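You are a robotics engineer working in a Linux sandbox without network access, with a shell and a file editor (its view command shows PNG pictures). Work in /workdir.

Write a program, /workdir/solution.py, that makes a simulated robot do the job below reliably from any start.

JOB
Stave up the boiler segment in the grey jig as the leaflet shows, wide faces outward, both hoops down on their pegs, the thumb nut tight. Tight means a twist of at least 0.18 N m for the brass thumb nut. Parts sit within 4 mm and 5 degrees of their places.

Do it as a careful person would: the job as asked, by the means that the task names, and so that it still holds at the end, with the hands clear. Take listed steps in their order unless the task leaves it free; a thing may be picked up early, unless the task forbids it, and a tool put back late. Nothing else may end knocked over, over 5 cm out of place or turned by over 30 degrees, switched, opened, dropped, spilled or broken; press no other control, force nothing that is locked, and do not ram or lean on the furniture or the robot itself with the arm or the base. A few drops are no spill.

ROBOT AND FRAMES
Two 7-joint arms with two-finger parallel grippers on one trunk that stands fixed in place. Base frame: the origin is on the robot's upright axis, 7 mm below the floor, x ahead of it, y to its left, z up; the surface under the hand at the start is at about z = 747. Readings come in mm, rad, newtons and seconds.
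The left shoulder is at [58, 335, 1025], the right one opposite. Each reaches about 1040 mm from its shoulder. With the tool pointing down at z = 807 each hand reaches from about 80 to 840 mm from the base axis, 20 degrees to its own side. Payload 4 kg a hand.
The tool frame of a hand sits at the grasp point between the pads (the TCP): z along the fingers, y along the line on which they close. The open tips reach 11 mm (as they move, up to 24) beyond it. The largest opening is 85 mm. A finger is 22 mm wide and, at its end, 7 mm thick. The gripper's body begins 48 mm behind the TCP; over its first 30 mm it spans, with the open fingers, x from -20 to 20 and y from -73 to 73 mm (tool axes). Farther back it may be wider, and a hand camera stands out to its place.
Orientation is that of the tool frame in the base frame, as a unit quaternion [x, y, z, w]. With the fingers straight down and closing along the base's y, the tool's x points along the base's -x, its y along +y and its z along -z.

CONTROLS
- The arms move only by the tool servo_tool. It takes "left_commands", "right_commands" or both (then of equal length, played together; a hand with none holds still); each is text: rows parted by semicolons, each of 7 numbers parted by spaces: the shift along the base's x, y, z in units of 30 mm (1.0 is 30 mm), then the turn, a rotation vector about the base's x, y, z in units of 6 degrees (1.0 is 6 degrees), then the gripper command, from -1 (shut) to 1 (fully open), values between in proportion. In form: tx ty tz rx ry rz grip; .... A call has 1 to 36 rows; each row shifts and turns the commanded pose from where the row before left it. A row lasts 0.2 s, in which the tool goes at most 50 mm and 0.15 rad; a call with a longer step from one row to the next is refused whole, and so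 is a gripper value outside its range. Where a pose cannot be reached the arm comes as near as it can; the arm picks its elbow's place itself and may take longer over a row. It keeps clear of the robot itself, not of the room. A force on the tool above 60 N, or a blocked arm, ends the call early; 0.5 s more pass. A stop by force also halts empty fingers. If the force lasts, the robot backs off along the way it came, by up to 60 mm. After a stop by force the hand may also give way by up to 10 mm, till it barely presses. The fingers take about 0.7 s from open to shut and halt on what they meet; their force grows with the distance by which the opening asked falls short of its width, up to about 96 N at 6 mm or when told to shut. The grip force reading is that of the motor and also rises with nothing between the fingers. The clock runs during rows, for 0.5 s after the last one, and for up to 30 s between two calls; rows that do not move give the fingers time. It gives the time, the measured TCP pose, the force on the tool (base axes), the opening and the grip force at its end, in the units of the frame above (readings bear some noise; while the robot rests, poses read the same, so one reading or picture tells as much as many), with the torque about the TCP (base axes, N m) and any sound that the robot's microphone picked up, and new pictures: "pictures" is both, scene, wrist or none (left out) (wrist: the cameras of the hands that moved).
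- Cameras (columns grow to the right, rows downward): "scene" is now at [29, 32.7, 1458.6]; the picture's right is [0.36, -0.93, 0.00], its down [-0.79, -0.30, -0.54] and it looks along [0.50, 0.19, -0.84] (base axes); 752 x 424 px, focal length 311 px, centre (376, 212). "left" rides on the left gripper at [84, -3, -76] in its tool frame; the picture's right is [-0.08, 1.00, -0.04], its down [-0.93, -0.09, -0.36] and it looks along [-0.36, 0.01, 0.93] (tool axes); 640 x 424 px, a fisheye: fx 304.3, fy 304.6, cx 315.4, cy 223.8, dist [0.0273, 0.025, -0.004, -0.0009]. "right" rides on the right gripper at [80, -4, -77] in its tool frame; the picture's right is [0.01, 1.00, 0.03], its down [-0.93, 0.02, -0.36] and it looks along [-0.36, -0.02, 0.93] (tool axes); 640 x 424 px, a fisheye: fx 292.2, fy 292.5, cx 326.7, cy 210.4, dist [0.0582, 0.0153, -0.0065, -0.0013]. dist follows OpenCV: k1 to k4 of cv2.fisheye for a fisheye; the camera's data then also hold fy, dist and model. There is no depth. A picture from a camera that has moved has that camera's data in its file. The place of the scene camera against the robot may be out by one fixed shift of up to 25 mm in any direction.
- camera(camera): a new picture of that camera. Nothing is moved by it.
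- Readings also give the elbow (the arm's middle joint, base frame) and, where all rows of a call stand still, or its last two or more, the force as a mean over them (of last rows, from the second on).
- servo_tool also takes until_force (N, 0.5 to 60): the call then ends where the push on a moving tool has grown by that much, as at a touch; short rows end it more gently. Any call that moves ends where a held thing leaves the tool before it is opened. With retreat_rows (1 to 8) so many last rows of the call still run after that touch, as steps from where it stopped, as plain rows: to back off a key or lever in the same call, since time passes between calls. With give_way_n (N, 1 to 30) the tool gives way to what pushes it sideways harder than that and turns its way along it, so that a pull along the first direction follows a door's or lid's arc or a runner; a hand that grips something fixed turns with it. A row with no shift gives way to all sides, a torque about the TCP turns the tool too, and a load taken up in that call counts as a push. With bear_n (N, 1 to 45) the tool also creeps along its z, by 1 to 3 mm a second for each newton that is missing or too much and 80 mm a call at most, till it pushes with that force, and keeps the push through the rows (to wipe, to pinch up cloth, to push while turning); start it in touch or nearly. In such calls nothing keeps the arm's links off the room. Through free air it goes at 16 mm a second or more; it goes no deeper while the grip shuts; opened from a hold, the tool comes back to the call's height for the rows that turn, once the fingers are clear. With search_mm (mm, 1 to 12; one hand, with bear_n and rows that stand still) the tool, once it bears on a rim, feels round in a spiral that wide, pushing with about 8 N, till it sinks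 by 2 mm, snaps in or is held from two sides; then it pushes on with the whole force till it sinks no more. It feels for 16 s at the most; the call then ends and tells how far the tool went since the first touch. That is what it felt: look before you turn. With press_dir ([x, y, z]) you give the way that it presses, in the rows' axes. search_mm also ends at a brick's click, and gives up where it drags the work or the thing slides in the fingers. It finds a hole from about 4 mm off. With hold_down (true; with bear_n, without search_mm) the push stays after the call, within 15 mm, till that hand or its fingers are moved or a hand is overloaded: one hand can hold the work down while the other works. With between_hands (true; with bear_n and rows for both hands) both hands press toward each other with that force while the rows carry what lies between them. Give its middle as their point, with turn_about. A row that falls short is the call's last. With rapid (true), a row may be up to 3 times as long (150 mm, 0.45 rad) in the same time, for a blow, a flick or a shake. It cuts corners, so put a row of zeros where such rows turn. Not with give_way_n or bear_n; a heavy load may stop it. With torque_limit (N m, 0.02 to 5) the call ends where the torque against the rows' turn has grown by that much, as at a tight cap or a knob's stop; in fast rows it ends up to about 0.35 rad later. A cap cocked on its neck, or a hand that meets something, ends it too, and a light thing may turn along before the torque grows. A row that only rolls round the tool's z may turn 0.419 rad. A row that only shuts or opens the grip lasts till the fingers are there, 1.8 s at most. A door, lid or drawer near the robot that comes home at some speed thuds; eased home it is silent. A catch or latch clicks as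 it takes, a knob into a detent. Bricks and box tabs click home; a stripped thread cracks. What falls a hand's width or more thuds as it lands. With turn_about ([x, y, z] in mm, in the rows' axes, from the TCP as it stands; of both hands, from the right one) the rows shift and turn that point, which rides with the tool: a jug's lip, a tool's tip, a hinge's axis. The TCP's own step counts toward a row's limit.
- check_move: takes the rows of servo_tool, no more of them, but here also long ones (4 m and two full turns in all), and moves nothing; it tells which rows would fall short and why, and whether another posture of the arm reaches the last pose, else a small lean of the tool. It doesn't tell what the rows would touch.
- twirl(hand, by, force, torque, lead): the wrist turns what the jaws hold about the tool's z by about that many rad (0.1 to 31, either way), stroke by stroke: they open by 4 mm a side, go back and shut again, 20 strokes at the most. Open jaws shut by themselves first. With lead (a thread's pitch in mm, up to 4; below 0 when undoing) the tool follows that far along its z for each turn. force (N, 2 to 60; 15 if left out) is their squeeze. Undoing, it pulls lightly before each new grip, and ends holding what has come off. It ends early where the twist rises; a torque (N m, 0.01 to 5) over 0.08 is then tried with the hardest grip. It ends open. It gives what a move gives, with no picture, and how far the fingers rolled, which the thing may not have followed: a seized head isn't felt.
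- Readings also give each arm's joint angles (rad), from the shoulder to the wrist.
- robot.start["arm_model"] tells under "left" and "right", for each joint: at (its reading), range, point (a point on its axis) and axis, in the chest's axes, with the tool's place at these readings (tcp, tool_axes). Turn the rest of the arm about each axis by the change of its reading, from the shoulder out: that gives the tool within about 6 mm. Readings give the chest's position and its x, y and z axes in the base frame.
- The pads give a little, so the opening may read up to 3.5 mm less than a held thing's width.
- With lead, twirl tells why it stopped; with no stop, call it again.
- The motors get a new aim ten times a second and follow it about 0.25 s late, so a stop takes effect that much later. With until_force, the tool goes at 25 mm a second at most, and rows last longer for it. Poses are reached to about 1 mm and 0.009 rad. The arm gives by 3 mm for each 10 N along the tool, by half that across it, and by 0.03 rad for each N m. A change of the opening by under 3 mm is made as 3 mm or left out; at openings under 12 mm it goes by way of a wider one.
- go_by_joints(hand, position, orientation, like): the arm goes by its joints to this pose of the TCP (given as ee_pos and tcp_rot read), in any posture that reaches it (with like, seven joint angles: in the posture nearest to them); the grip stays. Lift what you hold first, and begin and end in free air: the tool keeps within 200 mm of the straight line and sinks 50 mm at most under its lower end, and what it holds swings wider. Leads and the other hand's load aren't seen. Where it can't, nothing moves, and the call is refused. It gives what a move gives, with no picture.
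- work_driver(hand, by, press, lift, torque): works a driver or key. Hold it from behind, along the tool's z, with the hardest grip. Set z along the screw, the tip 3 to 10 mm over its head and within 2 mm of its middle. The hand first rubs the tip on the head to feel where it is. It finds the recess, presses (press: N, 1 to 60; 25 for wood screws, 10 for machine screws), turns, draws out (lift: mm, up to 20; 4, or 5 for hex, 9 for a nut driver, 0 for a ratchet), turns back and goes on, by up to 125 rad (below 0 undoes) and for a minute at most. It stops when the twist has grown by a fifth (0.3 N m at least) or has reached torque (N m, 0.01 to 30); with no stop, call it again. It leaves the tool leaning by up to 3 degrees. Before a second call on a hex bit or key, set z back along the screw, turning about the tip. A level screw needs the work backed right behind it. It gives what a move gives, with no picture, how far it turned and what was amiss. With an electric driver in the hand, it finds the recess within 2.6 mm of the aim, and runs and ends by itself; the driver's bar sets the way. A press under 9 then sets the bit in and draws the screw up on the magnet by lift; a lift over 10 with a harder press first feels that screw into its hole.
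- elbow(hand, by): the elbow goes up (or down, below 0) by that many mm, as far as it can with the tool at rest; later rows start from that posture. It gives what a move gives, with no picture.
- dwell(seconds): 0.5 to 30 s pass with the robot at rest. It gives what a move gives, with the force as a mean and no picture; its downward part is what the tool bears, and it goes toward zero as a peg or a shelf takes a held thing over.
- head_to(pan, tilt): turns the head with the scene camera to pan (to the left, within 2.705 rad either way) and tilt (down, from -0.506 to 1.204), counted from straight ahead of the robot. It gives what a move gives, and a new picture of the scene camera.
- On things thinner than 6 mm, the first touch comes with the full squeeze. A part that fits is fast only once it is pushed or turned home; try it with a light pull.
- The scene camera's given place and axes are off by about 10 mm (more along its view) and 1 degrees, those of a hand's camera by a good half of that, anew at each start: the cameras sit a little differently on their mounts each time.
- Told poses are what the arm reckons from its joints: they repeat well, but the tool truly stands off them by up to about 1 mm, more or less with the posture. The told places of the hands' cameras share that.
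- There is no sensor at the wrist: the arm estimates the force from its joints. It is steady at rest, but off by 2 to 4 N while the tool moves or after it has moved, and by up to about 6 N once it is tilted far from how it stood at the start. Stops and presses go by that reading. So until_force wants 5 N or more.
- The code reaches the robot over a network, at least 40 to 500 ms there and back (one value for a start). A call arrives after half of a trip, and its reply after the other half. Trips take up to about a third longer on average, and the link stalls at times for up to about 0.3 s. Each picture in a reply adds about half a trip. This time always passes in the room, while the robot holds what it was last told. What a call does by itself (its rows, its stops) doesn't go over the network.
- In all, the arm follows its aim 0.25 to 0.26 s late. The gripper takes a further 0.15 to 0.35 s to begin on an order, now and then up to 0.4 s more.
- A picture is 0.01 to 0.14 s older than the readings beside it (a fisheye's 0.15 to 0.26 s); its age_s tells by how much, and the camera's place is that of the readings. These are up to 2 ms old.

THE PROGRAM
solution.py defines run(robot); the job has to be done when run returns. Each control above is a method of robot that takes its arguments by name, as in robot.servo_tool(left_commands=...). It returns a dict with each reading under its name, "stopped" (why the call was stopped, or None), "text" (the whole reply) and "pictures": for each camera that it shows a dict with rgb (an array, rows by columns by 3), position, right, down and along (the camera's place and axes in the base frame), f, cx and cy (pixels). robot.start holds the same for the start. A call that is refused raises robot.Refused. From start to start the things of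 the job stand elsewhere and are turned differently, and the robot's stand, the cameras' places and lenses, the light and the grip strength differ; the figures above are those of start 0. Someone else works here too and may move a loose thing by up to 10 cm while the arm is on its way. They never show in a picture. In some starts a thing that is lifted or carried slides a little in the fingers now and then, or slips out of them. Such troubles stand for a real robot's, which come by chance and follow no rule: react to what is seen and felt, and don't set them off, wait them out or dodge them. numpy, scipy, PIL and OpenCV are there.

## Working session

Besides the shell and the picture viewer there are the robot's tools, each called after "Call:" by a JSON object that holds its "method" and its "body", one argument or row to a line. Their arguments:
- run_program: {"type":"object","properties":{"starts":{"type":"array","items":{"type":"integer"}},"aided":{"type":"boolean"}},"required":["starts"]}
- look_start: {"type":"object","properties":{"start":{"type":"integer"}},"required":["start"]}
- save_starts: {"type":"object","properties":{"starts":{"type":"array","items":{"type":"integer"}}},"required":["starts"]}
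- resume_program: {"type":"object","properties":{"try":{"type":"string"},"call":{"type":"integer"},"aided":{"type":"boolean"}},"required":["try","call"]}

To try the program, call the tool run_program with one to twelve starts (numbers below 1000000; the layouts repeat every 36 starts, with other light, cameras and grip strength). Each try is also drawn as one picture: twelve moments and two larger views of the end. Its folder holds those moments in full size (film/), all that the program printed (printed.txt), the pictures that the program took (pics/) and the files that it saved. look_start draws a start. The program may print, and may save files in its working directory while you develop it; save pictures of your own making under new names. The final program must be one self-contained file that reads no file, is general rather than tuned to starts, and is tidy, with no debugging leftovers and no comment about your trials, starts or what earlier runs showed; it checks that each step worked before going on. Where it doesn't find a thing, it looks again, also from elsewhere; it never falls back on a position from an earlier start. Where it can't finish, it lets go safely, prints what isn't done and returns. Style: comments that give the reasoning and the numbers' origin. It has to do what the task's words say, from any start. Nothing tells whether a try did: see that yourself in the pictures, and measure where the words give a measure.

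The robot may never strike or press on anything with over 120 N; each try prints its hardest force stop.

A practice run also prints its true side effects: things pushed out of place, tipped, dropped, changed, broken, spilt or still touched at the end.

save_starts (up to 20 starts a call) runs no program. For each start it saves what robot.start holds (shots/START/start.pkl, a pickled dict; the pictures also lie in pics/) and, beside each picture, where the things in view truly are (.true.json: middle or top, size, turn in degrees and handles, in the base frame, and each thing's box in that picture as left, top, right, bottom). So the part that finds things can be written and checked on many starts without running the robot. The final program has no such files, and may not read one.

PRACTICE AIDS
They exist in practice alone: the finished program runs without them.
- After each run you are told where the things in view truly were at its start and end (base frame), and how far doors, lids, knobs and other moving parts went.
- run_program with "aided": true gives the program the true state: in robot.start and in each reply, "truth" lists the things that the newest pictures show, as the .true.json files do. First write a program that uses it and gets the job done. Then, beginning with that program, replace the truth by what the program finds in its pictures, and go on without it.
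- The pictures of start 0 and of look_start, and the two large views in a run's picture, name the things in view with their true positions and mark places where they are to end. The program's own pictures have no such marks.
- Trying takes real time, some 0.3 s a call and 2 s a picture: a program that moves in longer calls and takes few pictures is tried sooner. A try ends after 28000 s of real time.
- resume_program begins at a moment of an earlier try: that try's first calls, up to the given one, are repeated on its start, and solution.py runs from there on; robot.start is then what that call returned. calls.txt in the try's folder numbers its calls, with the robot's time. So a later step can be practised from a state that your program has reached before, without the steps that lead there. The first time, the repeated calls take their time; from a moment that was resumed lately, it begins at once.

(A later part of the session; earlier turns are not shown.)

```bash
sed -n 1041,1560p /workdir/solution.py
```

```text
        """Views of the jig spread over the wrist's roll, each leaning another way.

        They are near and far by turns, which tells the jig's size from the camera's place."""
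        leans = [heading(way) * lean for way in range(0, 360, 30) for lean in (10, 25)]
        turns = np.array([shift(self.jig.origin + 15 * Z) @ pointing(yaw, lean)
                          for yaw in range(0, 360, 15) for lean in leans])
        rolls = np.array([120, 60, 0, -60, -120]) * np.sign(arm.posture(arm.aim)[3] + 1e-6)
        chosen = []
        for roll, distance in zip(rolls, (340, 250, 250, 340, 250)):
            tools = turns @ shift(-CAMERA - distance * FREE_SIGHT)
            costs = (arm.strain(tools) + self.trespass(tools, OPEN) / 5 + ramp(tools[:, 2, 3] - self.level, 195, 180)
                     + ((arm.posture(tools)[3] - roll) / 25) ** 2
                     + sum(2 * np.exp(-(norm(tools[:, :3, 2] - tool[:3, 2]) / 0.45) ** 2) for tool in chosen))
            if np.isfinite(costs.min()):
                chosen.append(tools[costs.argmin()])
        return chosen

    def lock_on(self, view):
        """The jig as one uncalibrated view shows it, or None."""
        guesses = EdgeSpace([view], self.jig.pose, 125, 3).search(self.jig, [np.eye(4)], 1, range(-36, 37, 6))
        for guess in guesses * 2:
            fit([guess], [view], [Freedom(guess, (6, 6, 15), 1)], reaches=(5, 3, 1.5))
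        best = max(guesses, key=lambda guess: guess.support, default=None)
        return best if best and best.support > SURE else None

    def calibrate(self, views):
        """Finds the jig's pose and size together with how the two cameras truly sit on the hands.

        Their told places are about 5 mm and half a degree off, far more than the parts' play."""
        seen = [(view, jig) for view in views if (jig := self.lock_on(view))]
        views = [view for view, _ in seen]
        if min(sum(view.mount is arm.mount for view in views) for arm in self.arms) < 4:
            raise Failed("the jig was not seen well enough to calibrate the cameras")
        # A linear first guess. Unknown: the jig's origin and growth, then each mount's shift and turn.
        rows = []
        for view, jig in seen:
            axes, sight = view.told[:3, :3], jig.origin - view.eye
            mount = np.c_[axes, np.cross(axes.T, sight).T]
            rows.append(np.c_[np.eye(3), -sight, np.hstack([-mount * (view.mount is arm.mount) for arm in self.arms])])
        rows = np.vstack(rows + [np.diag(1 / np.r_[[1e6] * 3, 0.05, ([5] * 3 + [0.01] * 3) * 2])])
        guess = np.linalg.lstsq(rows, np.concatenate([jig.origin for _, jig in seen] + [np.zeros(16)]), rcond=None)[0]
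        self.jig.pose[:3, 3], self.jig.size = guess[:3], self.size * (1 + guess[3])
        for arm, mount in zip(self.arms, guess[4:].reshape(2, 6)):
            arm.mount.pose = shift(mount[:3]) @ turn(np.degrees(mount[3:]))
        for reaches in ((5, 4, 3), (2, 1.5, 1.5)):
            fit([self.jig], views, [Freedom(self.jig, 5, (0, 0, 2), size=0.02), *drifts(views),
                                    *(Freedom(arm.mount, 4, 0.7) for arm in self.arms)], reaches=reaches)
        if self.jig.support < SURE:
            raise Failed("the views of the jig do not agree")


# ----------------------------------------------------------------------------------------------
# Finding the parts
# ----------------------------------------------------------------------------------------------

# No step and six level ones, as starts for a fit.
AROUND = [0 * Z, *map(heading, range(0, 360, 60))]


def tumbled(thing):
    """The poses in which a fallen thing may stand, those in which it may lean, and those in which it may lie.

    They are about 6 mm apart at its rim. A hoop is too thin to stay on edge."""
    shape = thing.shape
    step = {STAVE: 7.5, NUT: 15}.get(shape, 10)
    spins = {STAVE: range(0, 180, 45), HOOP: range(0, 180, 10)}.get(shape, [0])
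    limits = [0, 35] if shape is HOOP else [0, 35, 72, 91] + [181] * (shape not in REVERSIBLE)
    for low, high in itertools.pairwise(limits):
        poses = []
        for tilt in np.arange(np.ceil(low / step) * step, high, step):
            count = max(11 if shape is STAVE else 1, round(360 / step * np.sin(np.radians(tilt))))
            poses += [thing.resting(turn(Z * way) @ turn(Y * tilt) @ turn(Z * spin))
                      for way in np.arange(count) * 360 / count for spin in spins]
        yield poses


def nearest(views, thing, count):
    """The closest views that show a thing."""
    return sorted(views, key=lambda view: norm(view.eye - thing.middle) - 1e3 * view.shows(thing.hull).mean())[:count]


class Eyes(Bench):
    """Finds the parts at the start, and again when one was moved or has fallen."""

    def collides(self, thing, depth=3):
        """Whether a guessed thing would reach into the bench or a known thing. The racks' model has no slots."""
        hull, slotted = thing.hull, thing.shape is STAVE and abs(thing.axis[2]) > 0.85
        return hull[:, 2].min() < self.level - depth or any(
            min(other.distance(hull).min(), thing.distance(other.hull).min()) < -depth
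            or np.mean(other.distance(hull) < 0.5) > 0.5 and other.distance(thing.middle[None])[0] < 0
            or other.shape is thing.shape and norm(other.middle - thing.middle) < 4
            for other in self.besides(thing) if not (slotted and other.shape is RACK))

    def standing(self, shape, space, count):
        """Up to so many new things of a shape that stand upright on the bench, the surest first."""
        yaws = range(0, shape.period, 12) if shape is HOOP else [0]
        guesses = space.search(Thing(shape, np.eye(4), self.size), [turn(Z * yaw) for yaw in yaws], count + 3)
        for guess in guesses:
            # The wax sticks are no part of the kit and have a size of their own.
            freedom = Freedom(guess, (3, 3, 0.2), (0, 0, 6 * bool(shape.period)), size=0.1 * (shape is STICK))
            views = nearest(space.views, guess, 4)
            fit([guess], views, [freedom], self.things)
            self.confirm(guess, *views)
        found = []
        for guess in sorted(guesses, key=lambda guess: -guess.support):
            if (guess.support > SURE and not self.collides(guess)
                    and all(norm(guess.origin - other.origin) > shape.extent for other in found)):
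                found.append(guess)
        return found[:count]

    def survey(self):
        """Finds the jig, calibrates the cameras on it, and then finds the rest of the kit around it."""
        self.find_jig()
        views = [arm.first_view for arm in self.arms]
        for arm in self.arms:
            arm.unwind()
        for arm in self.arms:
            for tool in self.calibration_poses(arm):
                self.travel(arm, tool, OPEN)
                views.append(arm.view())
        self.calibrate(views)
        wide_views = [views[2], views[-2]]
        wanted = {FULL_RACK: 2, FORMER: 2, HOOP: 2, SLEEVE: 1, NUT: 1}
        quarters = [(190, 110), (190, -110), (-220, -110), (-170, 110)]
        rim = [(-330, -120), (0, -150), (0, 170), (290, 0), (-180, 0), (180, 0)]
        for places, distance in ((quarters, 290), (rim + quarters, 230)):
            wide_views += [self.look_at(apply(self.top, (x, y, 0)), distance) for x, y in places]
            space = EdgeSpace(wide_views, self.top, (440, 310), 2.5)
            for shape, count in (*wanted.items(), (STICK, 3)):
                self.things += self.standing(shape, space, count - len(self.all(shape)))
            missing = [shape.name for shape, count in wanted.items() if len(self.all(shape)) < count]
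            if not missing:
                break
        else:
            raise Failed("not found: " + ", ".join(missing))
        for rack in self.all(FULL_RACK):
            rack.shape = RACK
        staves = [Thing(STAVE, rack.pose @ shift(slot * self.size), self.size)
                  for rack in self.all(RACK) for slot in SLOTS]
        self.things += staves
        bevels = [self.review(stave, views + wide_views[2:]) for stave in staves]
        for stave, evidence in zip(staves, bevels):
            # A stave that shows its bevels only faintly is taken to face like the rest.
            if evidence + np.mean(bevels) / 3 < 0:
                stave.pose = stave.pose @ turn(Z * 180)

    def review(self, stave, views):
        """Corrects a standing stave's lean, and returns the evidence that its wide face is where it is thought."""
        views = nearest(views, stave, 5)
        fit([stave], views, [Freedom(stave, (0.8, 0.5, 0.3), (2, 0.3, 0.3), stave.pose)], self.things)
        return sum(bevel(stave, view) for view in views)

    def confirm(self, thing, *views):
        """Corrects a resting thing's pose by the best of several fits; False if it is not about there."""
        if thing.shape is STAVE and thing.stands:
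            guesses = [thing.at(thing.pose @ turn(X * lean)) for lean in (0, -2, 2)]
            # A slot or the groove lets it lean, but hardly twist.
            freedoms = [Freedom(guess, (0.8, 0.8, 0.3), (2, 0.2, 0.3), guess.pose) for guess in guesses]
        else:
            guesses = [thing.at(shift(4 * way) @ thing.pose) for way in AROUND]
            yaw = 3 if thing.shape.period or not thing.stands else 0
            freedoms = [Freedom(guess, (2, 2, 0.3), (0, 0, yaw)) for guess in guesses]
        for guess, freedom in zip(guesses, freedoms):
            fit([guess], views, [freedom], self.besides(thing))
        best = max(guesses, key=lambda guess: guess.support + 0.05 * (guess is guesses[0]))
        thing.support = best.support
        if best.support > LIKELY:
            thing.pose = best.pose
        return best.support > LIKELY

    def look_around(self, target, distance, count):
        views = []
        for _ in range(count):
            views.append(self.look_at(target, distance, views))
        return views

    def inspect(self, guess):
        """The guess as four close views show it; its support tells how well they outline it."""
        views = self.look_around(guess.middle, 180, 4)
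        guess = refined(guess, views, self.things)
        if guess.shape in REVERSIBLE and guess.axis[2] < 0:
            guess.pose = guess.pose @ guess.end_for_end
        if guess.shape is STAVE and guess.axis[2] > 0.8:
            # In the ring its neighbours hide its bevels, but it came there with the wide face out.
            inward = (self.jig.origin - guess.origin) * (1, 1, 0)
            in_ring = guess.axis[2] > 0.98 and norm(inward) < PEG_CIRCLE
            if (inward @ guess.pose[:3, 1] if in_ring else sum(bevel(guess, view) for view in views)) < 0:
                guess.pose = guess.pose @ turn(Z * 180)
        if not guess.shape.period:
            # A round thing's axes are chosen so that some of its grips close level and along the plate's edges.
            way = self.top[:3, 0] if abs(guess.axis[2]) > 0.99 else Z
            guess.pose = guess.pose @ turn(Z * bearing(way @ guess.pose[:3, :3]))
        return guess

    def look_over(self, thing):
        """Makes sure of a known thing's pose."""
        self.things = self.besides(thing)
        seen = self.inspect(thing.at(thing.pose))
        if seen.support < FAINT:
            raise Lost(thing.middle)
        self.take_note(thing, seen)

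    def take_note(self, thing, seen):
        thing.pose, thing.support, self.just_found = seen.pose, seen.support, thing
        self.things.append(thing)

    def upright_staves(self, views, place):
        """Guesses at staves that stand or lean near a place.

        Little but their tops shows from above, so these are sought, and the rest is fitted piece by piece."""
        def merit(guess):
            return outlined(guess, views, self.things)

        top = Thing(STUBS[0], np.eye(4), self.size)
        poses = [top.resting(turn(Z * yaw) @ turn(Y * tilt)) for yaw in range(0, 180, 12) for tilt in (-20, 0, 20)]
        space = EdgeSpace(views, shift(place + Z * STAVE.height), 120, 2, self.things, quorum=4)
        tops = space.search(top, poses, 20, range(-30, 37, 2))
        for top in tops:
            fit([top], views, [Freedom(top, 2, 10)], self.things)
        for top in sorted(tops, key=merit)[-5:]:
            guesses = [top.at(turn(25 * way, top.middle) @ top.pose) for way in AROUND]
            for guess, shape in itertools.product(guesses, [*STUBS[1:], STAVE]):
                guess.shape = shape
                fit([guess], views, [Freedom(guess, 2, 15)], self.things, (5, 4, 3))
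            yield max(guesses, key=merit)

    def guesses_near(self, thing, place, heights, expected):
        """Poses of a lost thing near a place that are worth a closer look, the likeliest first."""
        place = np.r_[place[:2], self.level]
        views = self.look_around(place, 270, 3)
        views += [self.look_at(place + 90 * heading(way), 270) for way in (0, 120, 240)]
        for stave in self.all(STAVE):
            if stave.stands and norm(stave.origin - place) < 150:
                self.review(stave, views)
        space = EdgeSpace(views, shift(place), 130 + thing.shape.extent, 3, self.things)
        guesses = [thing.at(pose) for pose in expected if norm(pose[:2, 3] - place[:2]) < 130]
        if thing.shape is STAVE:
            guesses += self.upright_staves(views, place)
        for poses in tumbled(thing):
            guesses += [guess for guess in space.search(thing, poses, 40, heights) if not self.collides(guess, 5)][:12]
        for guess in guesses:
            fit([guess], views, [Freedom(guess, 3, 8)], self.things, (5, 4, 3, 2, 1.5))
            guess.support += outlined(guess, views, self.things)
        for guess in sorted(guesses, key=lambda guess: -guess.support)[:20]:
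            guess = refined(guess, views, self.things)
            # The leaflet, from 215 mm behind the jig, shows pictures of the parts.
            if guess.support > FAINT and not self.collides(guess) and apply(inverse(self.top), guess.middle)[1] < 215:
                yield guess

    def search_for(self, thing, place, goals):
        """Finds a thing that was moved or has fallen: near the place, else anywhere on the bench or the jig."""
        self.things = self.besides(thing)
        expected = [pose for pose in (thing.pose, goals[0]) if not self.collides(thing.at(pose), 5)]
        # It may rest on the bench, on a stave, on a hoop, rack or the plate, or on a boss or the ring.
        low = (0, 6, 14, 25)
        tiles = apply(self.top, [(x, y, 0) for x in (-390, -190, 10, 210) for y in (-110, 110)])
        patches = [(tile, low) for tile in sorted([place, *tiles], key=lambda tile: norm(tile - place))]
        seen = []
        for guess in (guess for patch in (*patches, (self.jig.origin, range(30, 125, 7)))
                      for guess in self.guesses_near(thing, *patch, expected)):
            if all(norm(guess.middle - other.middle) > 6 for other in seen):
                seen.append(self.inspect(guess))
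                if seen[-1].support > PLAIN:
                    break
        # A faint likeness is believed only near the place.
        seen = [guess for guess in seen if guess.support > (FAINT if norm((guess.middle - place)[:2]) < 200 else PLAIN)]
        if not seen:
            raise Failed(f"a {thing.shape.name} is nowhere to be seen on the bench")
        self.take_note(thing, max(seen, key=lambda guess: guess.support))

    def locate(self, thing, goal):
        """Looks closely at a thing that should be at its goal, and searches for it if it is not about there."""
        try:
            self.look_over(thing)
        except Lost as loss:
            self.search_for(thing, loss.place, [goal])


# ----------------------------------------------------------------------------------------------
# Handling
# ----------------------------------------------------------------------------------------------

class Grip:
    """A way to hold a thing: the tool's pose in the thing's frame, and the width between the pads.

    `tips` is the pose of the middle between the fingertips. A `shallow` grip has only a few mm to hold
    on to: the pads go down until they bear, and squeeze with a third of their force so as not to ride up."""

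    def __init__(self, tips, width, cost, shallow=False):
        self.tips, self.width, self.cost, self.shallow = tips, width, cost, shallow
        self.pose = tips @ shift(-Z * fingertip(width))
        self.opening, self.closing = (width + 10, width - 5) if shallow else (min(width + 16, OPEN), SHUT)

    def moved(self, pose):
        return Grip(pose @ self.tips, self.width, self.cost, self.shallow)


def tilted_tips(x, floor, tilt):
    """Fingertips that close along y with their lower corner at the height `floor`, either way round.

    A tilt takes the wrist toward x, which lengthens the arm's reach by 5 mm a degree."""
    place = shift((x, 0, floor + PAD * abs(np.sin(np.radians(tilt)))))
    return [place @ pointing(yaw, Y * tilt) for yaw in (0, 180)]


def round_grips(radius, floor, tilts, yaws=range(0, 360, 30)):
    """Grips across a cylinder. When tilted, the pads' low corner is kept near the line of contact,
    and their other corner within the cylinder's side, on which it may lie."""
    return [Grip(turn(Z * yaw) @ tips, 2 * radius, min(tilt / 40, 1) ** 2) for yaw in yaws for tilt in tilts
            for tips in tilted_tips(-min(6, tilt / 5, radius - 9), floor, tilt)[:1 + (tilt != 0)]]


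def face_grips(size, last=False):
    """Grips on the top of a stave's faces.

    A pad is wider than the inner face, so it is kept off the x side, where the neighbour already
    stands. The last stave has neighbours on both sides and is held in the middle, by less of its top."""
    grips = []
    for tilt in range(-24, 25, 6) if last else range(-40, 41, 8):
        cosine, sine = np.cos(np.radians(tilt)), np.sin(np.radians(tilt))
        depth = 10 if last else 16
        sides = -depth * sine + np.array([-PAD, PAD]) * cosine
        low, high = min(sides[0], -PAD / cosine), max(sides[1], PAD / cosine)
        aside = -(low + high) / 2 if last else 8.5 * size - high
        floor = STAVE.height * size - depth * cosine - PAD * abs(sine)
        grips += [Grip(tips, 4.76 * size, (tilt / (14 if last else 25)) ** 2)
                  for tips in tilted_tips(aside - depth * sine, floor, tilt)]
    return grips


def edge_grips(size):
    """Grips on a fallen stave's edges, with the pads reaching just as far as the face on which it lies.

    With the camera on the side of the held end, it looks along the stave and sees best how it leans."""
    return [Grip(turn(Z * yaw) @ tips, 22.5 * size, ((floor - 45) / 25) ** 2 + 0.5 * (tips[0, 0] > 0), True)
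            for yaw in (90, -90) for floor in (25, 45, 60) for tilt in (20, 32, 45, 58, 70, 88)
            for tips in tilted_tips(PAD * np.cos(np.radians(tilt)) - 2.5 * size, floor * size, tilt)]


def lug_grips(size, tilts=(0, 10, 20, 30, 40), yaws=(0, 180)):
    """Grips across either lug of a hoop, 2.5 mm clear of its wall and with the wrist outward.

    With the camera on the outer side the fingers hide most of the hoop."""
    return [Grip(turn(Z * yaw) @ tips, LUG * size, (tilt / 40) ** 2 + 0.8 * (tips[0, 0] > 0))
            for yaw in yaws for tilt in tilts
            for tips in tilted_tips(50.4 * size + PAD + 2.5 - tilt / (15 if tilt > 0 else 4), 1.5, tilt)]


def wall_grips(size):
    """Grips on a hoop's wall, good only for moving it about the bench."""
    return [Grip(turn(Z * yaw) @ shift(Y * 47.3 * size) @ tips, 6.2 * size, 0.5 + (tilt / 40) ** 2)
            for yaw in (-30, 0, 30, 150, 180, 210) for tilt in (-45, -30, 0, 30, 45)
            for tips in tilted_tips(-tilt / 6, 1.5, tilt)]


def moving_grips(thing):
    """Every grip that will do for moving a thing about the bench or for turning it over."""
    size, shape = thing.size, thing.shape
    tilts, yaws = range(0, 46 if thing.stands else 91, 15), [*range(0, 360, 30), -14, 14, 166, 194]
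    if shape is STAVE:
        grips = face_grips(size) + edge_grips(size) * (not thing.stands)
    elif shape is HOOP:
        grips = lug_grips(size, range(-30, 51, 10)) + wall_grips(size)
    else:
        floor = {FORMER: DISC_TOP * size + 1.7, SLEEVE: SLEEVE.height * size - 22, NUT: 2}[shape]
        grips = round_grips(shape.solids[-1].radius * size, floor, tilts, yaws)
    # A former that lies on its boss can be taken only by its disc.
    underside = round_grips(FORMER.solids[0].radius * size, 8, tilts, yaws) if shape is FORMER else grips
    return grips + [grip.moved(thing.end_for_end) for grip in underside]


def upright(pose):
    return frame((turn(swing(pose[:3, 2], Z)) @ pose)[:3, :3], pose[:3, 3])


class Errand:
    """Where a thing is wanted: held by one of the grips, `rise` over one of the goals.

    `tolls` are the goals' own costs."""

    def __init__(self, grips, goals, rise, tolls=0):
        self.grips, self.goals, self.rise = grips, np.reshape(goals, (-1, 4, 4)), rise
        self.tolls = np.broadcast_to(tolls, len(goals))


class Plan:
    """Which arm takes a thing, by which grip, to which pose."""

    def __init__(self, cost=np.inf, arm=None, grip=None, goal=None):
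        self.cost, self.arm, self.grip, self.goal = cost, arm, grip, goal


class Hands(Eyes):
    """Picks things up, and brings them to where they can be taken in the way a step needs."""

    # Planning ----------------------------------------------------------------------------------

    def awkwardness(self, arm, tools, opening, rise, thing, pads):
        """The cost of tool poses that the hand must also be able to leave straight up by `rise`."""
        fingers = finger_balls(opening)
        links = np.vstack([fingers[fingers[:, 3] > 5], BODY_BALLS])

        def over_bench(balls):
            return (tools[:, 2, :3] @ balls[:, :3].T - balls[:, 3]).min(1) + tools[:, 2, 3] - self.level

        costs = (arm.strain(tools) + arm.strain(shift(Z * rise) @ tools) + 4 * ramp(-tools[:, 2, 2], 0.75, 0.3)
                 + ramp(np.abs(tools[:, 2, 1]), 0, 0.6)
                 + ramp(over_bench(links), 12, 4) + ramp(over_bench(fingers), 0, -2.5))
        failures = 0
        for tool in self.shunned:
            aside = norm((tools - tool)[:, :2, 3]) / 15 + norm((tools - tool)[:, :3, :3]).sum(1) / 0.6
            failures += np.exp(-aside ** 2)
        # What has failed twice is not tried again.
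        costs += np.where(failures > 1.5, np.inf, 8 * failures)
        possible = np.isfinite(costs)
        tools = tools[possible]
        # The pads may come right down on what the thing lies on.
        room = (self.clearance(shift(3 * Z) @ tools, np.vstack([fingers, BODY_BALLS]), [thing]) if pads
                else self.clearance(tools, links, [thing]))
        costs[possible] += 2 * ramp(room, 10, 0.5) + self.trespass(tools, opening) / 8
        return costs

    def plan(self, thing, errand, pose=None):
        """The easiest way to do the errand from the thing's pose or another one; its cost may be infinite."""
        best = Plan()
        for arm, opening in itertools.product(self.arms, sorted({grip.opening for grip in errand.grips})):
            grips = [grip for grip in errand.grips if grip.opening == opening]
            holds = np.array([grip.pose for grip in grips])
            picks = (thing.pose if pose is None else pose) @ holds
            first = self.awkwardness(arm, picks, opening, 40, thing, True) + [grip.cost for grip in grips]
            usable = np.flatnonzero(np.isfinite(first))
            places = errand.goals[:, None] @ holds[usable]
            if places.size:
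                second = self.awkwardness(arm, places.reshape(-1, 4, 4), opening - 6, errand.rise, thing, False)
                rolling = np.abs(arm.posture(places)[3] - arm.posture(picks[usable])[3]) / 400
                costs = (first[usable] + second.reshape(rolling.shape) + rolling + errand.tolls[:, None]
                         + 0.4 * (arm is not self.active))
                goal, grip = np.unravel_index(costs.argmin(), costs.shape)
                if costs.min() < best.cost:
                    best = Plan(costs.min(), arm, grips[usable[grip]], errand.goals[goal])
        return best

    def stops(self, thing, attitude):
        """Poses for a thing in this attitude on free parts of the bench, in front of the kit or behind it."""
        pose = thing.resting(attitude)
        spots = apply(self.top, [(x, y, 0) for y in (-135, 125) for x in range(-200, 201, 50)])
        room = np.min([other.distance(spots + 5 * Z) for other in self.besides(thing)], axis=0)
        spots = spots[room > min(30 + 0.7 * norm(thing.at(pose).hull[:, :2]).max(), room.max() - 3)]
        yaws = range(0, 360, 30 if thing.shape.period or abs(pose[2, 2]) < 0.9 else 360)
        return [shift(spot) @ turn(Z * yaw) @ pose for spot in spots for yaw in yaws]

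    def relay(self, thing, errand, attitude):
        """The errand of setting a thing down in this attitude where the given errand can be done from."""
        alike = [turn(Z * spin) for spin in range(0, 360, 360 if thing.shape.period else 30)]
        if thing.shape in REVERSIBLE and not thing.stands:
            alike += [pose @ thing.end_for_end for pose in alike]
        onward = [(self.plan(thing, errand, stop).cost, stop) for stop in self.stops(thing, attitude)]
        # Handling a thing once more counts as much as a somewhat awkward grip.
        options = [(cost + 3, stop @ pose) for cost, stop in onward if np.isfinite(cost) for pose in alike]
        return Errand(moving_grips(thing), [goal for _, goal in options], 30, [cost for cost, _ in options])

    def pressing_poses(self, arm, point, rise, thing):
        """The costs and poses of the shut hand with the lowest edge of its tips on a point, best first."""
        leans = [np.zeros(3)] + [heading(way) * lean for way in range(0, 360, 45) for lean in (12, 24, 36)]
        corners = np.c_[rectangle(PAD, 7), [fingertip(SHUT)] * 4]
        tools = []
        for yaw, lean in itertools.product(range(0, 360, 30), leans):
            tool = frame(self.top[:3, :3]) @ turn(Z * yaw) @ pointing(0, lean)
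            tips = apply(tool, corners)
            tools.append(shift(point - tips[tips[:, 2] < tips[:, 2].min() + 0.1].mean(0)) @ tool)
        tools = np.array(tools)
        costs = self.awkwardness(arm, tools, SHUT, rise, thing, True) + 5 * (1 + tools[:, 2, 2])
        best = np.argsort(costs)[:80]
        return costs[best], tools[best]

    def roominess(self, thing, vector):
        """How much room a thing would have after a shift, less what it strays toward the bench's edges."""
        rim, middle = thing.hull[thing.hull[:, 2] > thing.middle[2] - 1] + vector + Z, thing.middle + vector
        gaps = np.min([other.distance(rim) for other in self.besides(thing)], axis=0)
        astray = np.maximum(np.r_[np.abs(apply(inverse(self.top), middle)[:2]), norm(middle[:2])] - (240, 150, 680), 0)
        return np.minimum(gaps, 15).mean() + 3 * min(gaps.min(), 2) - astray.sum() / 5

    def shoves(self, thing):
        """Ways to shift a thing by 45 mm: the cost, the arm, the pose in which its tips touch down, and their stroke.

        They push from behind. Pressing on its top takes no room, but they may slip there."""
        column = thing.middle + Z * np.arange(0, thing.shape.extent, 0.5)[:, None]
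        inside = column[thing.distance(column) < 0]
        top = inside[-1] if len(inside) else max(thing.hull, key=lambda point: point[2])
        for way in map(heading, range(0, 360, 15)):
            room = np.mean([self.roominess(thing, way * far) for far in range(5, 50, 5)])
            line = thing.middle - way * np.arange(110)[:, None]
            behind = np.r_[line[thing.distance(line) < 15][-1, :2], thing.hull[:, 2].min()]
            for arm, (point, stroke, under) in itertools.product(
                    self.arms, ((behind, 60 * way + Z / 2, None), (top, 45 * way - 3 * Z, thing))):
                costs, tools = self.pressing_poses(arm, point, 30, under)
                for part in (0.5, 1):
                    costs += self.awkwardness(arm, shift(stroke * (part, part, 0)) @ tools, SHUT, 30, thing, True) / 2
                # Tips that trail behind the wrist would ride up on the thing.
                costs += 8 if under else 20 * np.maximum(-tools[:, :3, 2] @ way, 0)
                yield costs.min() - room, arm, tools[costs.argmin()], stroke

    # Acting ------------------------------------------------------------------------------------

    def pick(self, thing, plan):
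        """Looks at the thing once more from just above, grips it and lifts it clear."""
        arm, grip = plan.arm, plan.grip

        def grasp(above=0):
            # A stave may lean in its slot; the pads right it about its foot.
            tool = (upright(thing.pose) if angle(thing.axis, Z) < 4 else thing.pose) @ grip.pose
            return shift(above * unit(Z - tool[2, 1] * tool[:3, 1])) @ tool

        ready = grasp(40)
        self.travel(arm, ready, grip.opening)
        if not self.confirm(thing, arm.view()) and thing is not self.just_found:
            raise Lost(thing.middle)
        self.just_found = None
        arm.go(grasp(30), 12)
        if arm.go(grasp(6 * grip.shallow), 5, until_force=9) and grip.shallow:
```

```bash
sed -n 1561,2086p /workdir/solution.py
```

```text
            arm.go(grasp(-6), 1.5, until_force=7)
        # Pads that stay higher than this have come down on the thing, or would hold too little of it.
        if arm.tool[2, 3] < grasp()[2, 3] + (3 if grip.shallow else 5):
            arm.grip(grip.closing)
        if abs(arm.width - grip.width) > 3 or arm.opening != grip.closing:
            self.shunned.append(grasp())
            arm.grip(grip.opening)
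            arm.go(ready, 20)
            raise Lost(thing.middle)
        miss = apply(inverse(grasp()), arm.tool[:3, 3]) * (1, 0, 1)
        arm.load, arm.held, arm.held_width = thing, inverse(grip.pose @ shift(miss)), arm.width
        self.things = self.besides(thing)
        gripped = arm.aim
        if not arm.nudge(20 * Z, 10) or (arm.tool - gripped)[2, 3] < 8:
            # A stave that is gripped askew jams in its slot, and is better taken anew than torn out.
            self.shunned.append(gripped)
            arm.go(gripped, 10)
            self.release(arm, 12, thing.pose)
            raise Failed(f"a {thing.shape.name} is stuck")

    def reach_round(self, thing, errand):
        """Brings the open fingers round a thing that is already at its goal, and returns that arm."""
        plan = self.plan(thing, errand)
        if not plan.arm:
            raise Failed(f"no hand can take hold of a {thing.shape.name} in the jig")
        self.travel(plan.arm, shift(errand.rise * Z) @ thing.pose @ plan.grip.pose, plan.grip.opening)
        plan.arm.go(thing.pose @ plan.grip.pose, 5, until_force=9)
        return plan.arm

    def measure_load(self, arm):
        """Measures the held thing against the jig in one picture, so that the arm's own error drops out."""
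        view, load = self.aligned_view(arm), arm.load
        tool = view.pose @ inverse(view.told @ view.mount.pose) @ arm.tool
        pads = tool @ shift(Z * (fingertip(arm.width) - 7))

        def fitted(slide, doubt):
            guess = load.at(pads @ slide @ inverse(pads) @ tool @ arm.held)
            turns = 0.2, 0.7 * doubt, 0.2 * bool(load.shape.period)
            fit([guess], [view], [Freedom(guess, (doubt, 0.4, doubt), turns, pads)], self.things)
            _, _, misses, weights = view.match(guess, self.things, 1.5)
            guess.support = weights @ np.exp(-misses ** 2) / (len(misses) + 25)
            return guess

        # A stave between the pads is seen edge on, which tells next to nothing about a slide.
        edge_on = load.shape is STAVE and arm.width < 10
        best = fitted(np.eye(4), 0.2 if edge_on else 1)
        if not edge_on:
            slides = itertools.product((-4, 0, 4), (-4, 0, 4, 8, 12), (-6, 0, 6))
            slid = max((fitted(shift((x, 0, z)) @ turn(Y * pitch), 3) for x, z, pitch in slides),
                       key=lambda guess: guess.support)
            # It is believed to have slid or swung only if that fits better than chance can make it.
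            if slid.support > best.support + 0.12:
                best = slid
        load.pose, load.support = best.pose, best.support
        arm.held = inverse(arm.tool) @ load.pose

    def release(self, arm, spare, pose):
        """Opens a little and rises; the thing is taken to be left in this pose."""
        thing, arm.load = arm.load, None
        thing.pose = pose
        self.things.append(thing)
        arm.grip(min(arm.width + spare, OPEN))
        self.rise_clear(arm, 45)

    def set_down(self, arm, goal):
        thing = arm.load
        self.travel(arm, shift(26 * Z) @ goal @ inverse(arm.held))
        self.measure_load(arm)
        arm.carry(shift(18 * Z) @ goal, 8)
        if not arm.carry(shift(-5 * Z) @ goal, 1.5, until_force=6):
            # An arm that still presses would spring when the fingers open.
            arm.go(arm.tool, 2)
        if thing.shape is STAVE:
            # It topples at 3 degrees, so the pads stay close beside it until it has settled.
            arm.grip(arm.width + 3.5)
        self.release(arm, 14, goal @ thing.end_for_end if goal[2, 2] < -0.5 and thing.shape in REVERSIBLE else goal)
        if thing.shape is STAVE or not thing.stands:
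            self.look_over(thing)

    def lay_aside(self, arm):
        """Sets a load down wherever that can be done; failing that, lowers it where it is until it rests."""
        try:
            stops = np.array([stop for tilt in (0, 180) for stop in self.stops(arm.load, turn(Y * tilt))])
            costs = self.awkwardness(arm, stops @ inverse(arm.held), arm.width + 14, 30, arm.load, False)
            if np.isfinite(costs.min()):
                self.set_down(arm, stops[costs.argmin()])
        except Failed as failure:
            print(f"Setting the load down on the spot, since {failure}.")
        if arm.load:
            arm.nudge(Z * (self.level - arm.tool[2, 3]), 5, until_force=6)
            self.release(arm, 14, arm.carried)

    def stand_back(self):
        """Puts down whatever is still held and takes both hands clear of the bench."""
        for arm in self.arms if self.things else ():
            try:
                if arm.load:
                    with contextlib.suppress(Lost):
                        self.lay_aside(arm)
                self.park(arm)
            except Failed as failure:
                print(f"The {arm.side} hand stays where it is, since {failure}.")

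    def shove(self, thing):
        """Pushes a thing that no grip can take to where it has more room, with the shut tips."""
        cost, arm, tool, stroke = min(self.shoves(thing), key=lambda option: option[0])
        if not np.isfinite(cost):
            raise Failed(f"no hand can get at a {thing.shape.name} where it lies")
        self.shunned.append(tool)
        self.travel(arm, shift(15 * Z) @ tool, SHUT)
        arm.go(shift(-4 * Z) @ tool, 2, until_force=6)
        arm.nudge(stroke * Z, 3)
        arm.nudge(stroke * (1, 1, 0), 5, until_force=14)
        raise Lost(thing.middle + stroke)

    def together(self, vector, **options):
        """Shifts both hands alike, by 5 mm a row."""
        count = int(norm(vector) / 5) + 1
        rows = [np.r_[vector / 30 / count, 0, 0, 0]] * count + [np.zeros(6)]
        left, right = self.arms
        self.link.call("servo_tool", **left.commands(rows), **right.commands(rows), **options)
        left.aim, right.aim = left.tool, right.tool

    def next_move(self, things, errand):
        """The first of these things that a hand can take, the plan for it, and whether that does the errand.

        If there is no easy way at once, the thing is first stood elsewhere. A hand turns a thing by a quarter
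        turn at the most, so before that it may have to be laid on its side, or even be moved upside down."""
        for thing in things:
            side = turn(X * np.copysign(90, thing.pose[2, 1]) if thing.shape is STAVE else Y * 90)
            quarters = 0 if thing.stands or thing.shape is HOOP else 2 if thing.axis[2] < -0.7 else 1
            stage, plans = errand, [self.plan(thing, errand)]
            for attitude in (np.eye(4), side, side @ side)[:quarters + 1]:
                if min(plan.cost for plan in plans) > 7:
                    stage = self.relay(thing, stage, attitude)
                    plans.append(self.plan(thing, stage))
            if (best := min(plans, key=lambda plan: plan.cost)).arm:
                return thing, best, best is plans[0]
        return things[0], None, False


# ----------------------------------------------------------------------------------------------
# The job
# ----------------------------------------------------------------------------------------------

# Where the staves go, as bearings in the jig. The leaflet has the left six first, then the right six.
# In this order each has one neighbour, and the ring is closed at the front, which is easiest to reach.
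SEATS = [240, 210, 180, 150, 120, 90, 60, 30, 0, 330, 300, 270]
# A stave's middle when its wide face is against the ring.
STAVE_CIRCLE = 41.2
# The nut has to hold 0.18 N m; half as much again covers the error of the arm's torque reading.
# The stud is an M8, with a pitch of 1.25 mm.
TORQUE, PITCH = 0.27, 1.25


class Job(Hands):
    """The steps of the leaflet."""

    def in_jig(self, height, yaw=0):
        return self.jig.pose @ shift(Z * height * self.size) @ turn(Z * yaw)

    def seat(self, way):
        return self.in_jig(0, way + 90) @ shift(-Y * STAVE_CIRCLE * self.size)

    def loose(self, shape):
        return [thing for thing in self.all(shape) if thing not in self.fitted]

    def sits(self, thing, goals, slack=3, lean=4.5):
        """Whether a thing is at one of the goals, at most `slack` mm above it and turned by at most `lean`.

        The usual limits are a little under the 4 mm and 5 degrees allowed. A stave is judged by its foot: in
        the groove it may lean by 7 degrees, until the hoops hold it."""
        point, lean = (0 * Z, 8) if thing.shape is STAVE else (thing.shape.middle, lean)
        for goal in goals:
            miss = thing.world(point) - thing.at(goal).world(point)
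            twist = norm(turn_between(goal, thing.pose)) if thing.shape.period else angle(thing.axis, Z)
            if norm(miss[:2]) < 3 and miss[2] < slack and twist < lean:
                return True
        return False

    def add(self, shape, errand, put, order=None, **limits):
        """Fits one loose thing of this shape, and returns it.

        `put` takes it on from over its goal, and tells whether it went in. A thing that is lost on the way is
        looked for and taken anew, unless it already `sits` within the limits; so is one that does not go in.
        `order` tells which to try first."""
        def easiest_first():
            return sorted(self.loose(shape), key=lambda thing: self.plan(thing, errand).cost)

        order, under_way = order or easiest_first, []
        for _ in range(14):
            thing, plan, direct = self.next_move(under_way or order(), errand)
            under_way = []
            try:
                if not plan:
                    self.shove(thing)
                elif self.attempt(thing, plan, errand.rise, put if direct else None):
                    break
                elif not direct:
                    under_way = [thing]
                elif shape is STAVE:
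                    # What does not go in may be blocked by a stave that was upset.
                    self.check_ring()
                elif self.ring:
                    self.add_staves()
            except Lost as loss:
                self.rise_clear(self.active)
                self.search_for(thing, loss.place, errand.goals)
                if self.sits(thing, errand.goals, **limits):
                    break
        else:
            raise Failed(f"a {shape.name} could not be brought to its place")
        self.fitted.append(thing)
        return thing

    def attempt(self, thing, plan, rise, put):
        """Carries out one plan; without `put` the thing is only set down. Returns whether it is fitted."""
        arm = plan.arm
        try:
            self.pick(thing, plan)
            if not put:
                self.set_down(arm, plan.goal)
                return False
            self.travel(arm, shift(rise * Z) @ plan.goal @ plan.grip.pose)
            for _ in range(2):
                self.measure_load(arm)
                if put(arm, plan.goal, rise):
                    return True
                arm.nudge(Z * (plan.goal[2, 3] + rise - arm.carried[2, 3]), 8, rest=2)
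        except Failed as failure:
            print(f"Trying again, since {failure}.")
        if arm.load:
            self.lay_aside(arm)
        return False

    def check_seated(self, arm, thing, goal, felt, **limits):
        """One picture will do for a thing that was felt to go all the way down; else it is looked at closely."""
        if not (felt and self.confirm(thing, self.aligned_view(arm)) and self.sits(thing, [goal])):
            self.look_over(thing)
            if not self.sits(thing, [goal], **limits):
                raise Lost(thing.middle)

    def lower(self, arm, goal, force=10):
        """Lowers the load toward just under the goal until it bears; returns how far it stays above."""
        arm.carry(shift(-3 * Z) @ goal, 4, until_force=force)
        return arm.carried[2, 3] - goal[2, 3]

    def feel_in(self, arm, force, width):
        arm.follow([], rest=3, bear_n=force, search_mm=width, press_dir=[0, 0, -1])

    # The formers and the sleeve ----------------------------------------------------------------

    def slide_on(self, arm, goal, rise):
        """Lowers a former or the sleeve over the stud and the post, feeling for the way where it catches."""
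        thing, mouth = arm.load, (self.in_jig(POST_TOP) - goal)[2, 3]
        arm.carry(shift(Z * (rise - 3)) @ goal, 5)
        arm.carry(shift(Z * (mouth + 3)) @ goal, 5, until_force=8)
        for _ in range(4):
            # Nothing catches in the last 7 mm, so a thing that seems to has slid in the fingers.
            if (short := self.lower(arm, goal)) < 7:
                break
            self.feel_in(arm, 10, 4)
        else:
            return False
        self.release(arm, 12, goal)
        self.check_seated(arm, thing, goal, short < 2.5)
        return True

    def add_to_post(self, shape, height, floor, tilts):
        grips = round_grips(shape.solids[-1].radius * self.size, floor, tilts)
        goals = [self.in_jig(height, yaw) for yaw in range(0, 360, 30)]
        self.add(shape, Errand(grips, goals, (STUD_TOP - height) * self.size + 12), self.slide_on)

    def add_lower_former(self):
        # With the hand upright, the stud would meet the palm before the former is down.
        self.add_to_post(FORMER, 0, DISC_TOP * self.size + 1.7, (30, 36, 42))

    def add_sleeve(self):
        self.add_to_post(SLEEVE, FORMER.height, SLEEVE.height * self.size - 18, (0, 15, 30, 40))

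    def add_upper_former(self):
        self.add_to_post(FORMER, FORMER.height + SLEEVE.height, DISC_TOP * self.size + 1.7, (0, 15, 30, 40))

    # The staves --------------------------------------------------------------------------------

    @property
    def ring(self):
        return [stave for stave in self.all(STAVE) if stave in self.fitted]

    def taken(self, seat):
        return any(norm(stave.origin - seat[:3, 3]) < 8 for stave in self.ring)

    def closes_gap(self, seat):
        """Whether the seat on the side from which a stave comes in is already taken."""
        return self.taken(turn(Z * -30, self.jig.origin) @ seat)

    def stave_errand(self, way):
        last = way == SEATS[-1] or self.closes_gap(self.seat(way))
        return Errand(face_grips(self.size, last), [self.seat(way)], STAVE.height * self.size + 14)

    def put_stave(self, arm, seat, rise):
        """Brings a stave in from outside like a keystone, then feels its foot into the groove.

        The groove between the ring and the lower former is only 0.7 mm wider than the stave. The ring is
        4 mm higher than the former, so the foot goes down over the former and is drawn out against the ring."""
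        stave, aside = arm.load, 0 if self.closes_gap(seat) else -3

        def by(along, inward, up):
            return seat @ shift((along, inward, up))

        ring, disc = RING_TOP * self.size, DISC_TOP * self.size
        arm.carry(by(aside, -5, rise - 4), 8)
        # A touch on the ring tells how far the stave has slid down in the fingers, which hold 16 mm of it.
        if arm.carry(by(aside, -5, ring + 20), 5, until_force=9):
            arm.carry(by(aside, -5, ring - 8), 2.5, until_force=7)
        if (slid := (arm.carried - seat)[2, 3] - ring) > 20:
            return False
        arm.held = arm.held @ shift(-Z * slid)
        arm.carry(by(aside, -5, ring + 7), 5)
        arm.carry(by(0, 1.3, ring + 5), 3)
        arm.carry(by(0, 1.3, disc + 1.2), 2, until_force=8)
        arm.carry(by(0, -0.3, disc + 0.8), 2)
        # The last one goes down leaning outward, so that the inner pad passes its neighbours.
        home = by(0, -0.3, 0) @ turn(X * (0 if aside else 1.2), Z * disc)
        short = self.lower(arm, home, 14)
        if short > 4:
            self.feel_in(arm, 6, 2)
            short = self.lower(arm, home, 14)
        if short > disc - 1.5:
            return False
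        self.release(arm, 8, seat)
        self.check_seated(arm, stave, seat, short < 2.5)
        return True

    def stave_order(self, ways):
        """The loose staves in the order in which to try them for the first of these seats.

        Staves are shared out over all the open seats, so that no far stave is left for a far seat. A fallen
        one waits until the racks are empty and it is easy to get at, unless it is in the way."""
        def in_the_way(stave):
            return norm((stave.hull - self.jig.origin)[:, :2]).min() < PEG_CIRCLE - 10

        standing = [stave for stave in self.loose(STAVE) if stave.stands]
        if standing:
            errands = [self.stave_errand(way) for way in ways[:len(standing)]]
            costs = [[min(self.plan(stave, errand).cost, 12) for stave in standing] for errand in errands]
            standing = [standing[index] for index in linear_sum_assignment(costs)[1]]
        fallen = [stave for stave in self.loose(STAVE) if not stave.stands]
        return sorted(standing + fallen, key=in_the_way, reverse=True)

    def straighten(self, stave, seat):
        """Tips a stave back that leans outward or inward, with the side of the shut fingers."""
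        way = seat[:3, 1] * np.sign(seat[:3, 1] @ stave.axis)
        point = stave.world(Z * (STAVE.height - 9)) + 14 * way
        cost, tool, arm = min(((costs[0], tools[0], arm) for arm in self.arms
                               for costs, tools in [self.pressing_poses(arm, point, 25, None)]),
                              key=lambda option: option[0])
        if not np.isfinite(cost):
            return
        self.travel(arm, shift(25 * Z) @ tool, SHUT)
        stave.pose = seat
        stroke = np.array([shift(-way * far) @ tool for far in np.arange(0, 26, 0.5)])
        gaps = self.clearance(stroke, finger_balls(SHUT), [other for other in self.things if other.shape is not STAVE])
        if arm.go(tool, 5, until_force=9):
            # From a mm off, the stave falls upright by itself.
            arm.go(stroke[np.argmax(gaps < 0.8)], 1.5, rest=2)
            arm.go(tool, 3)
        self.rise_clear(arm)

    def check_ring(self):
        """Looks the ring over, since a stave may have been upset after it was set. True if it is whole and straight."""
        if any(thing.shape is HOOP for thing in self.fitted):
            # Inside a hoop the staves can no longer move.
            return True
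        views, leaning = self.look_around(self.jig.world(Z * STAVE.height), 190, 3), []
        for stave in self.ring:
            seat = min(map(self.seat, SEATS), key=lambda seat: norm(seat[:3, 3] - stave.origin))
            top = fitted_top(stave.at(seat), views, self.besides(stave), (-2, 0, 2, 4, 6))
            stave.pose, stave.support = top.pose, top.support
            if top.support < PLAIN:
                self.locate(stave, seat)
            if not self.sits(stave, [seat]):
                self.fitted.remove(stave)
            elif abs(seat[:3, 1] @ (stave.world(Z * STAVE.height) - seat[:3, 3])) > 2:
                # The mouth of a hoop gathers in no more than these 2 mm.
                leaning.append((stave, seat))
        for stave, seat in sorted(leaning, key=lambda pair: pair[0].axis @ pair[1][:3, 1]):
            self.straighten(stave, seat)
        return not leaning and not self.loose(STAVE)

    def add_staves(self):
        """Fills the open seats and sees to it that all staves stand straight."""
        for _ in range(4):
            while ways := [way for way in SEATS if not self.taken(self.seat(way))]:
                self.add(STAVE, self.stave_errand(ways[0]), self.put_stave, order=lambda: self.stave_order(ways))
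            if self.check_ring():
                return
        if self.loose(STAVE):
            raise Failed("the staves do not stay in their seats")

    # The hoops ---------------------------------------------------------------------------------

    def plan_pressing(self, hoop, goal, rise):
        """The arms and their tool poses at the goal: the first holds one lug, the second presses on the other."""
        grips, best = lug_grips(self.size, range(0, 51, 5), (0,)), (np.inf, None)
        for arms, pose in itertools.product(itertools.permutations(self.arms), (goal, goal @ turn(Z * 180))):
            holds = pose @ [grip.pose for grip in grips]
            costs = self.awkwardness(arms[0], holds, grips[0].opening, rise, hoop, False) + 5 * (1 + holds[:, 2, 2])
            presses = self.pressing_poses(arms[1], hoop.at(pose).world((-PEG_CIRCLE, 0, HOOP.height)), rise, hoop)
            for (cost, hold), (press_cost, press) in itertools.product(zip(costs, holds), zip(*presses)):
                # The hands have to stay apart, and the wrists on their own sides.
                gaps = norm(apply(hold, BODY_BALLS[:, :3])[:, None] - apply(press, BODY_BALLS[:, :3]))
                wrists = arms[0].outward * (apply(hold, -HAND * Z) - apply(press, -HAND * Z))
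                crowding = ramp(np.min(gaps - BODY_BALLS[:, 3:] - BODY_BALLS[:, 3]), 90, 35) + ramp(wrists[1], 260, 120)
                if cost + press_cost + 3 * crowding < best[0]:
                    best = cost + press_cost + 3 * crowding, dict(zip(arms, (hold, press)))
        if not best[1]:
            raise Failed("the hands cannot reach both lugs of a hoop")
        return best[1]

    def press_hoop(self, hoop, goal, force):
        """Takes a hoop down to its pegs with both hands.

        It is a snug fit: pushed by one lug it cocks, and unless a lug is gripped it rolls about the two."""
        rise = self.in_jig(STAVE.height + 20)[2, 3] - goal[2, 3]
        tools = self.plan_pressing(hoop, goal, rise)
        holder, presser = tools
        for arm in sorted(self.arms, key=lambda arm: arm is not self.active):
            self.move(arm, shift(rise * Z) @ tools[arm], LUG + 16 if arm is holder else SHUT)
        height = (hoop.middle - hoop.at(goal).middle)[2]
        if holder.go(hoop.pose @ inverse(goal) @ tools[holder], 5, until_force=9):
            holder.grip(SHUT)
            holder.go(shift(height * Z) @ tools[holder], 3)
            presser.go(shift(height * Z) @ tools[presser], 5, until_force=force)
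            # The arms give by 0.3 mm for each newton.
            self.together(-Z * (height + 0.3 * force), until_force=force)
            height = np.mean([(arm.tool - tools[arm])[2, 3] for arm in self.arms])
            hoop.pose = shift(height * Z) @ goal
            holder.grip(LUG + 12)
        self.together(Z * (rise - height))
        for arm in self.arms:
            self.park(arm)
        self.locate(hoop, goal)

    def put_hoop(self, arm, goal, rise):
        """Sets a hoop over the staves, as far as it goes with a light push."""
        hoop, mouth = arm.load, (self.in_jig(STAVE.height) - goal)[2, 3]
        arm.carry(shift(Z * (rise - 3)) @ goal, 5)
        arm.carry(shift(Z * (mouth + 3)) @ goal, 5, until_force=7)
        if self.lower(arm, goal, 6) > mouth - 6:
            # It is either snug at the mouth, or has slid in the fingers and rides on the staves' tops.
            self.measure_load(arm)
            miss = (arm.carried - goal)[:3, 3]
            if norm(miss[:2]) > 2 or miss[2] > mouth + 5:
                return False
        self.release(arm, 12, arm.carried)
        self.check_seated(arm, hoop, goal, False, slack=mouth + 5, lean=15)
        return True

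    def add_hoop(self, peg, yaw):
        goals, mouth = [self.in_jig(peg, yaw), self.in_jig(peg, yaw + 180)], (STAVE.height - peg) * self.size
        self.add_staves()
        hoop = self.add(HOOP, Errand(lug_grips(self.size), goals, mouth + 18), self.put_hoop, slack=mouth + 5, lean=15)
        for force in (22, 28, 36, 46):
            self.press_hoop(hoop, min(goals, key=lambda goal: norm(turn_between(goal, hoop.pose))), force)
            if self.sits(hoop, goals, slack=2.2, lean=3.5):
                break
        if not self.sits(hoop, goals):
            raise Failed("a hoop does not go down to its pegs")

    # The nut -----------------------------------------------------------------------------------

    def put_nut(self, arm, goal, rise):
        """Sets the nut on the stud; it sinks by about 7 mm before its thread takes."""
        arm.carry(shift(Z * rise / 4) @ goal, 4)
        arm.carry(shift(-Z * 12) @ goal, 2, until_force=7)
        if arm.carried[2, 3] > goal[2, 3] - 3:
            self.feel_in(arm, 8, 4)
        return arm.carried[2, 3] < goal[2, 3] - 2

    def screw_down(self, nut, errand):
        """Turns the nut with the wrist's roll, whose axis has to be the stud's. True if it came tight."""
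        arm, home = self.active, self.in_jig(2 * FORMER.height + SLEEVE.height)
        if arm.load and (norm((arm.tool - home)[:2, 3]) > 2 or angle(arm.tool[:3, 2], -Z) > 2):
            self.release(arm, 12, arm.carried)
        if not arm.load:
            nut.pose = shift(Z * (nut.pose - home)[2, 3]) @ home
            arm = self.reach_round(nut, errand)
        arm.load, nut.pose, self.things = None, home, [*self.besides(nut), nut]
        for _ in range(6):
            reply = self.link.call("twirl", hand=arm.side, by=31, force=20, torque=TORQUE, lead=PITCH)
            if tight := "torque asked" in (reply["stopped"] or ""):
                break
        arm.aim, arm.opening = arm.tool, arm.width
        self.rise_clear(arm, 45)
        if not self.confirm(nut, self.aligned_view(arm)):
            self.locate(nut, home)
        return tight and self.sits(nut, [home])

    def add_nut(self):
        nut, goals = self.all(NUT)[0], [self.in_jig(STUD_TOP, yaw) for yaw in range(0, 360, 30)]
        errand = Errand(round_grips(NUT.solids[-1].radius * self.size, 4, (0,)), goals, 15)
        for _ in range(3):
            if not self.sits(nut, goals, slack=-2):
                self.add(NUT, errand, self.put_nut, order=lambda: [nut], slack=-2)
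            if self.screw_down(nut, errand):
                return
        raise Failed("the nut did not screw down tight")


def run(robot):
    job = Job(robot)
    steps = [("finding the kit", job.survey), ("the lower former", job.add_lower_former),
             ("the sleeve", job.add_sleeve), ("the staves", job.add_staves),
             ("the upper former", job.add_upper_former),
             ("the hoop on the short pegs", lambda: job.add_hoop(SHORT_PEG, 90)),
             ("the hoop on the tall pegs", lambda: job.add_hoop(TALL_PEG, 0)), ("the thumb nut", job.add_nut)]
    try:
        while steps:
            steps[0][1]()
            steps.pop(0)
    except Exception as trouble:
        # Whatever went wrong, the hands still have to let go and come clear.
        reason = trouble if isinstance(trouble, Failed) else f"{trouble!r} came up"
        print(f"Stopped, since {reason}. Not done: {', '.join(name for name, _ in steps)}.")
    job.stand_back()
```

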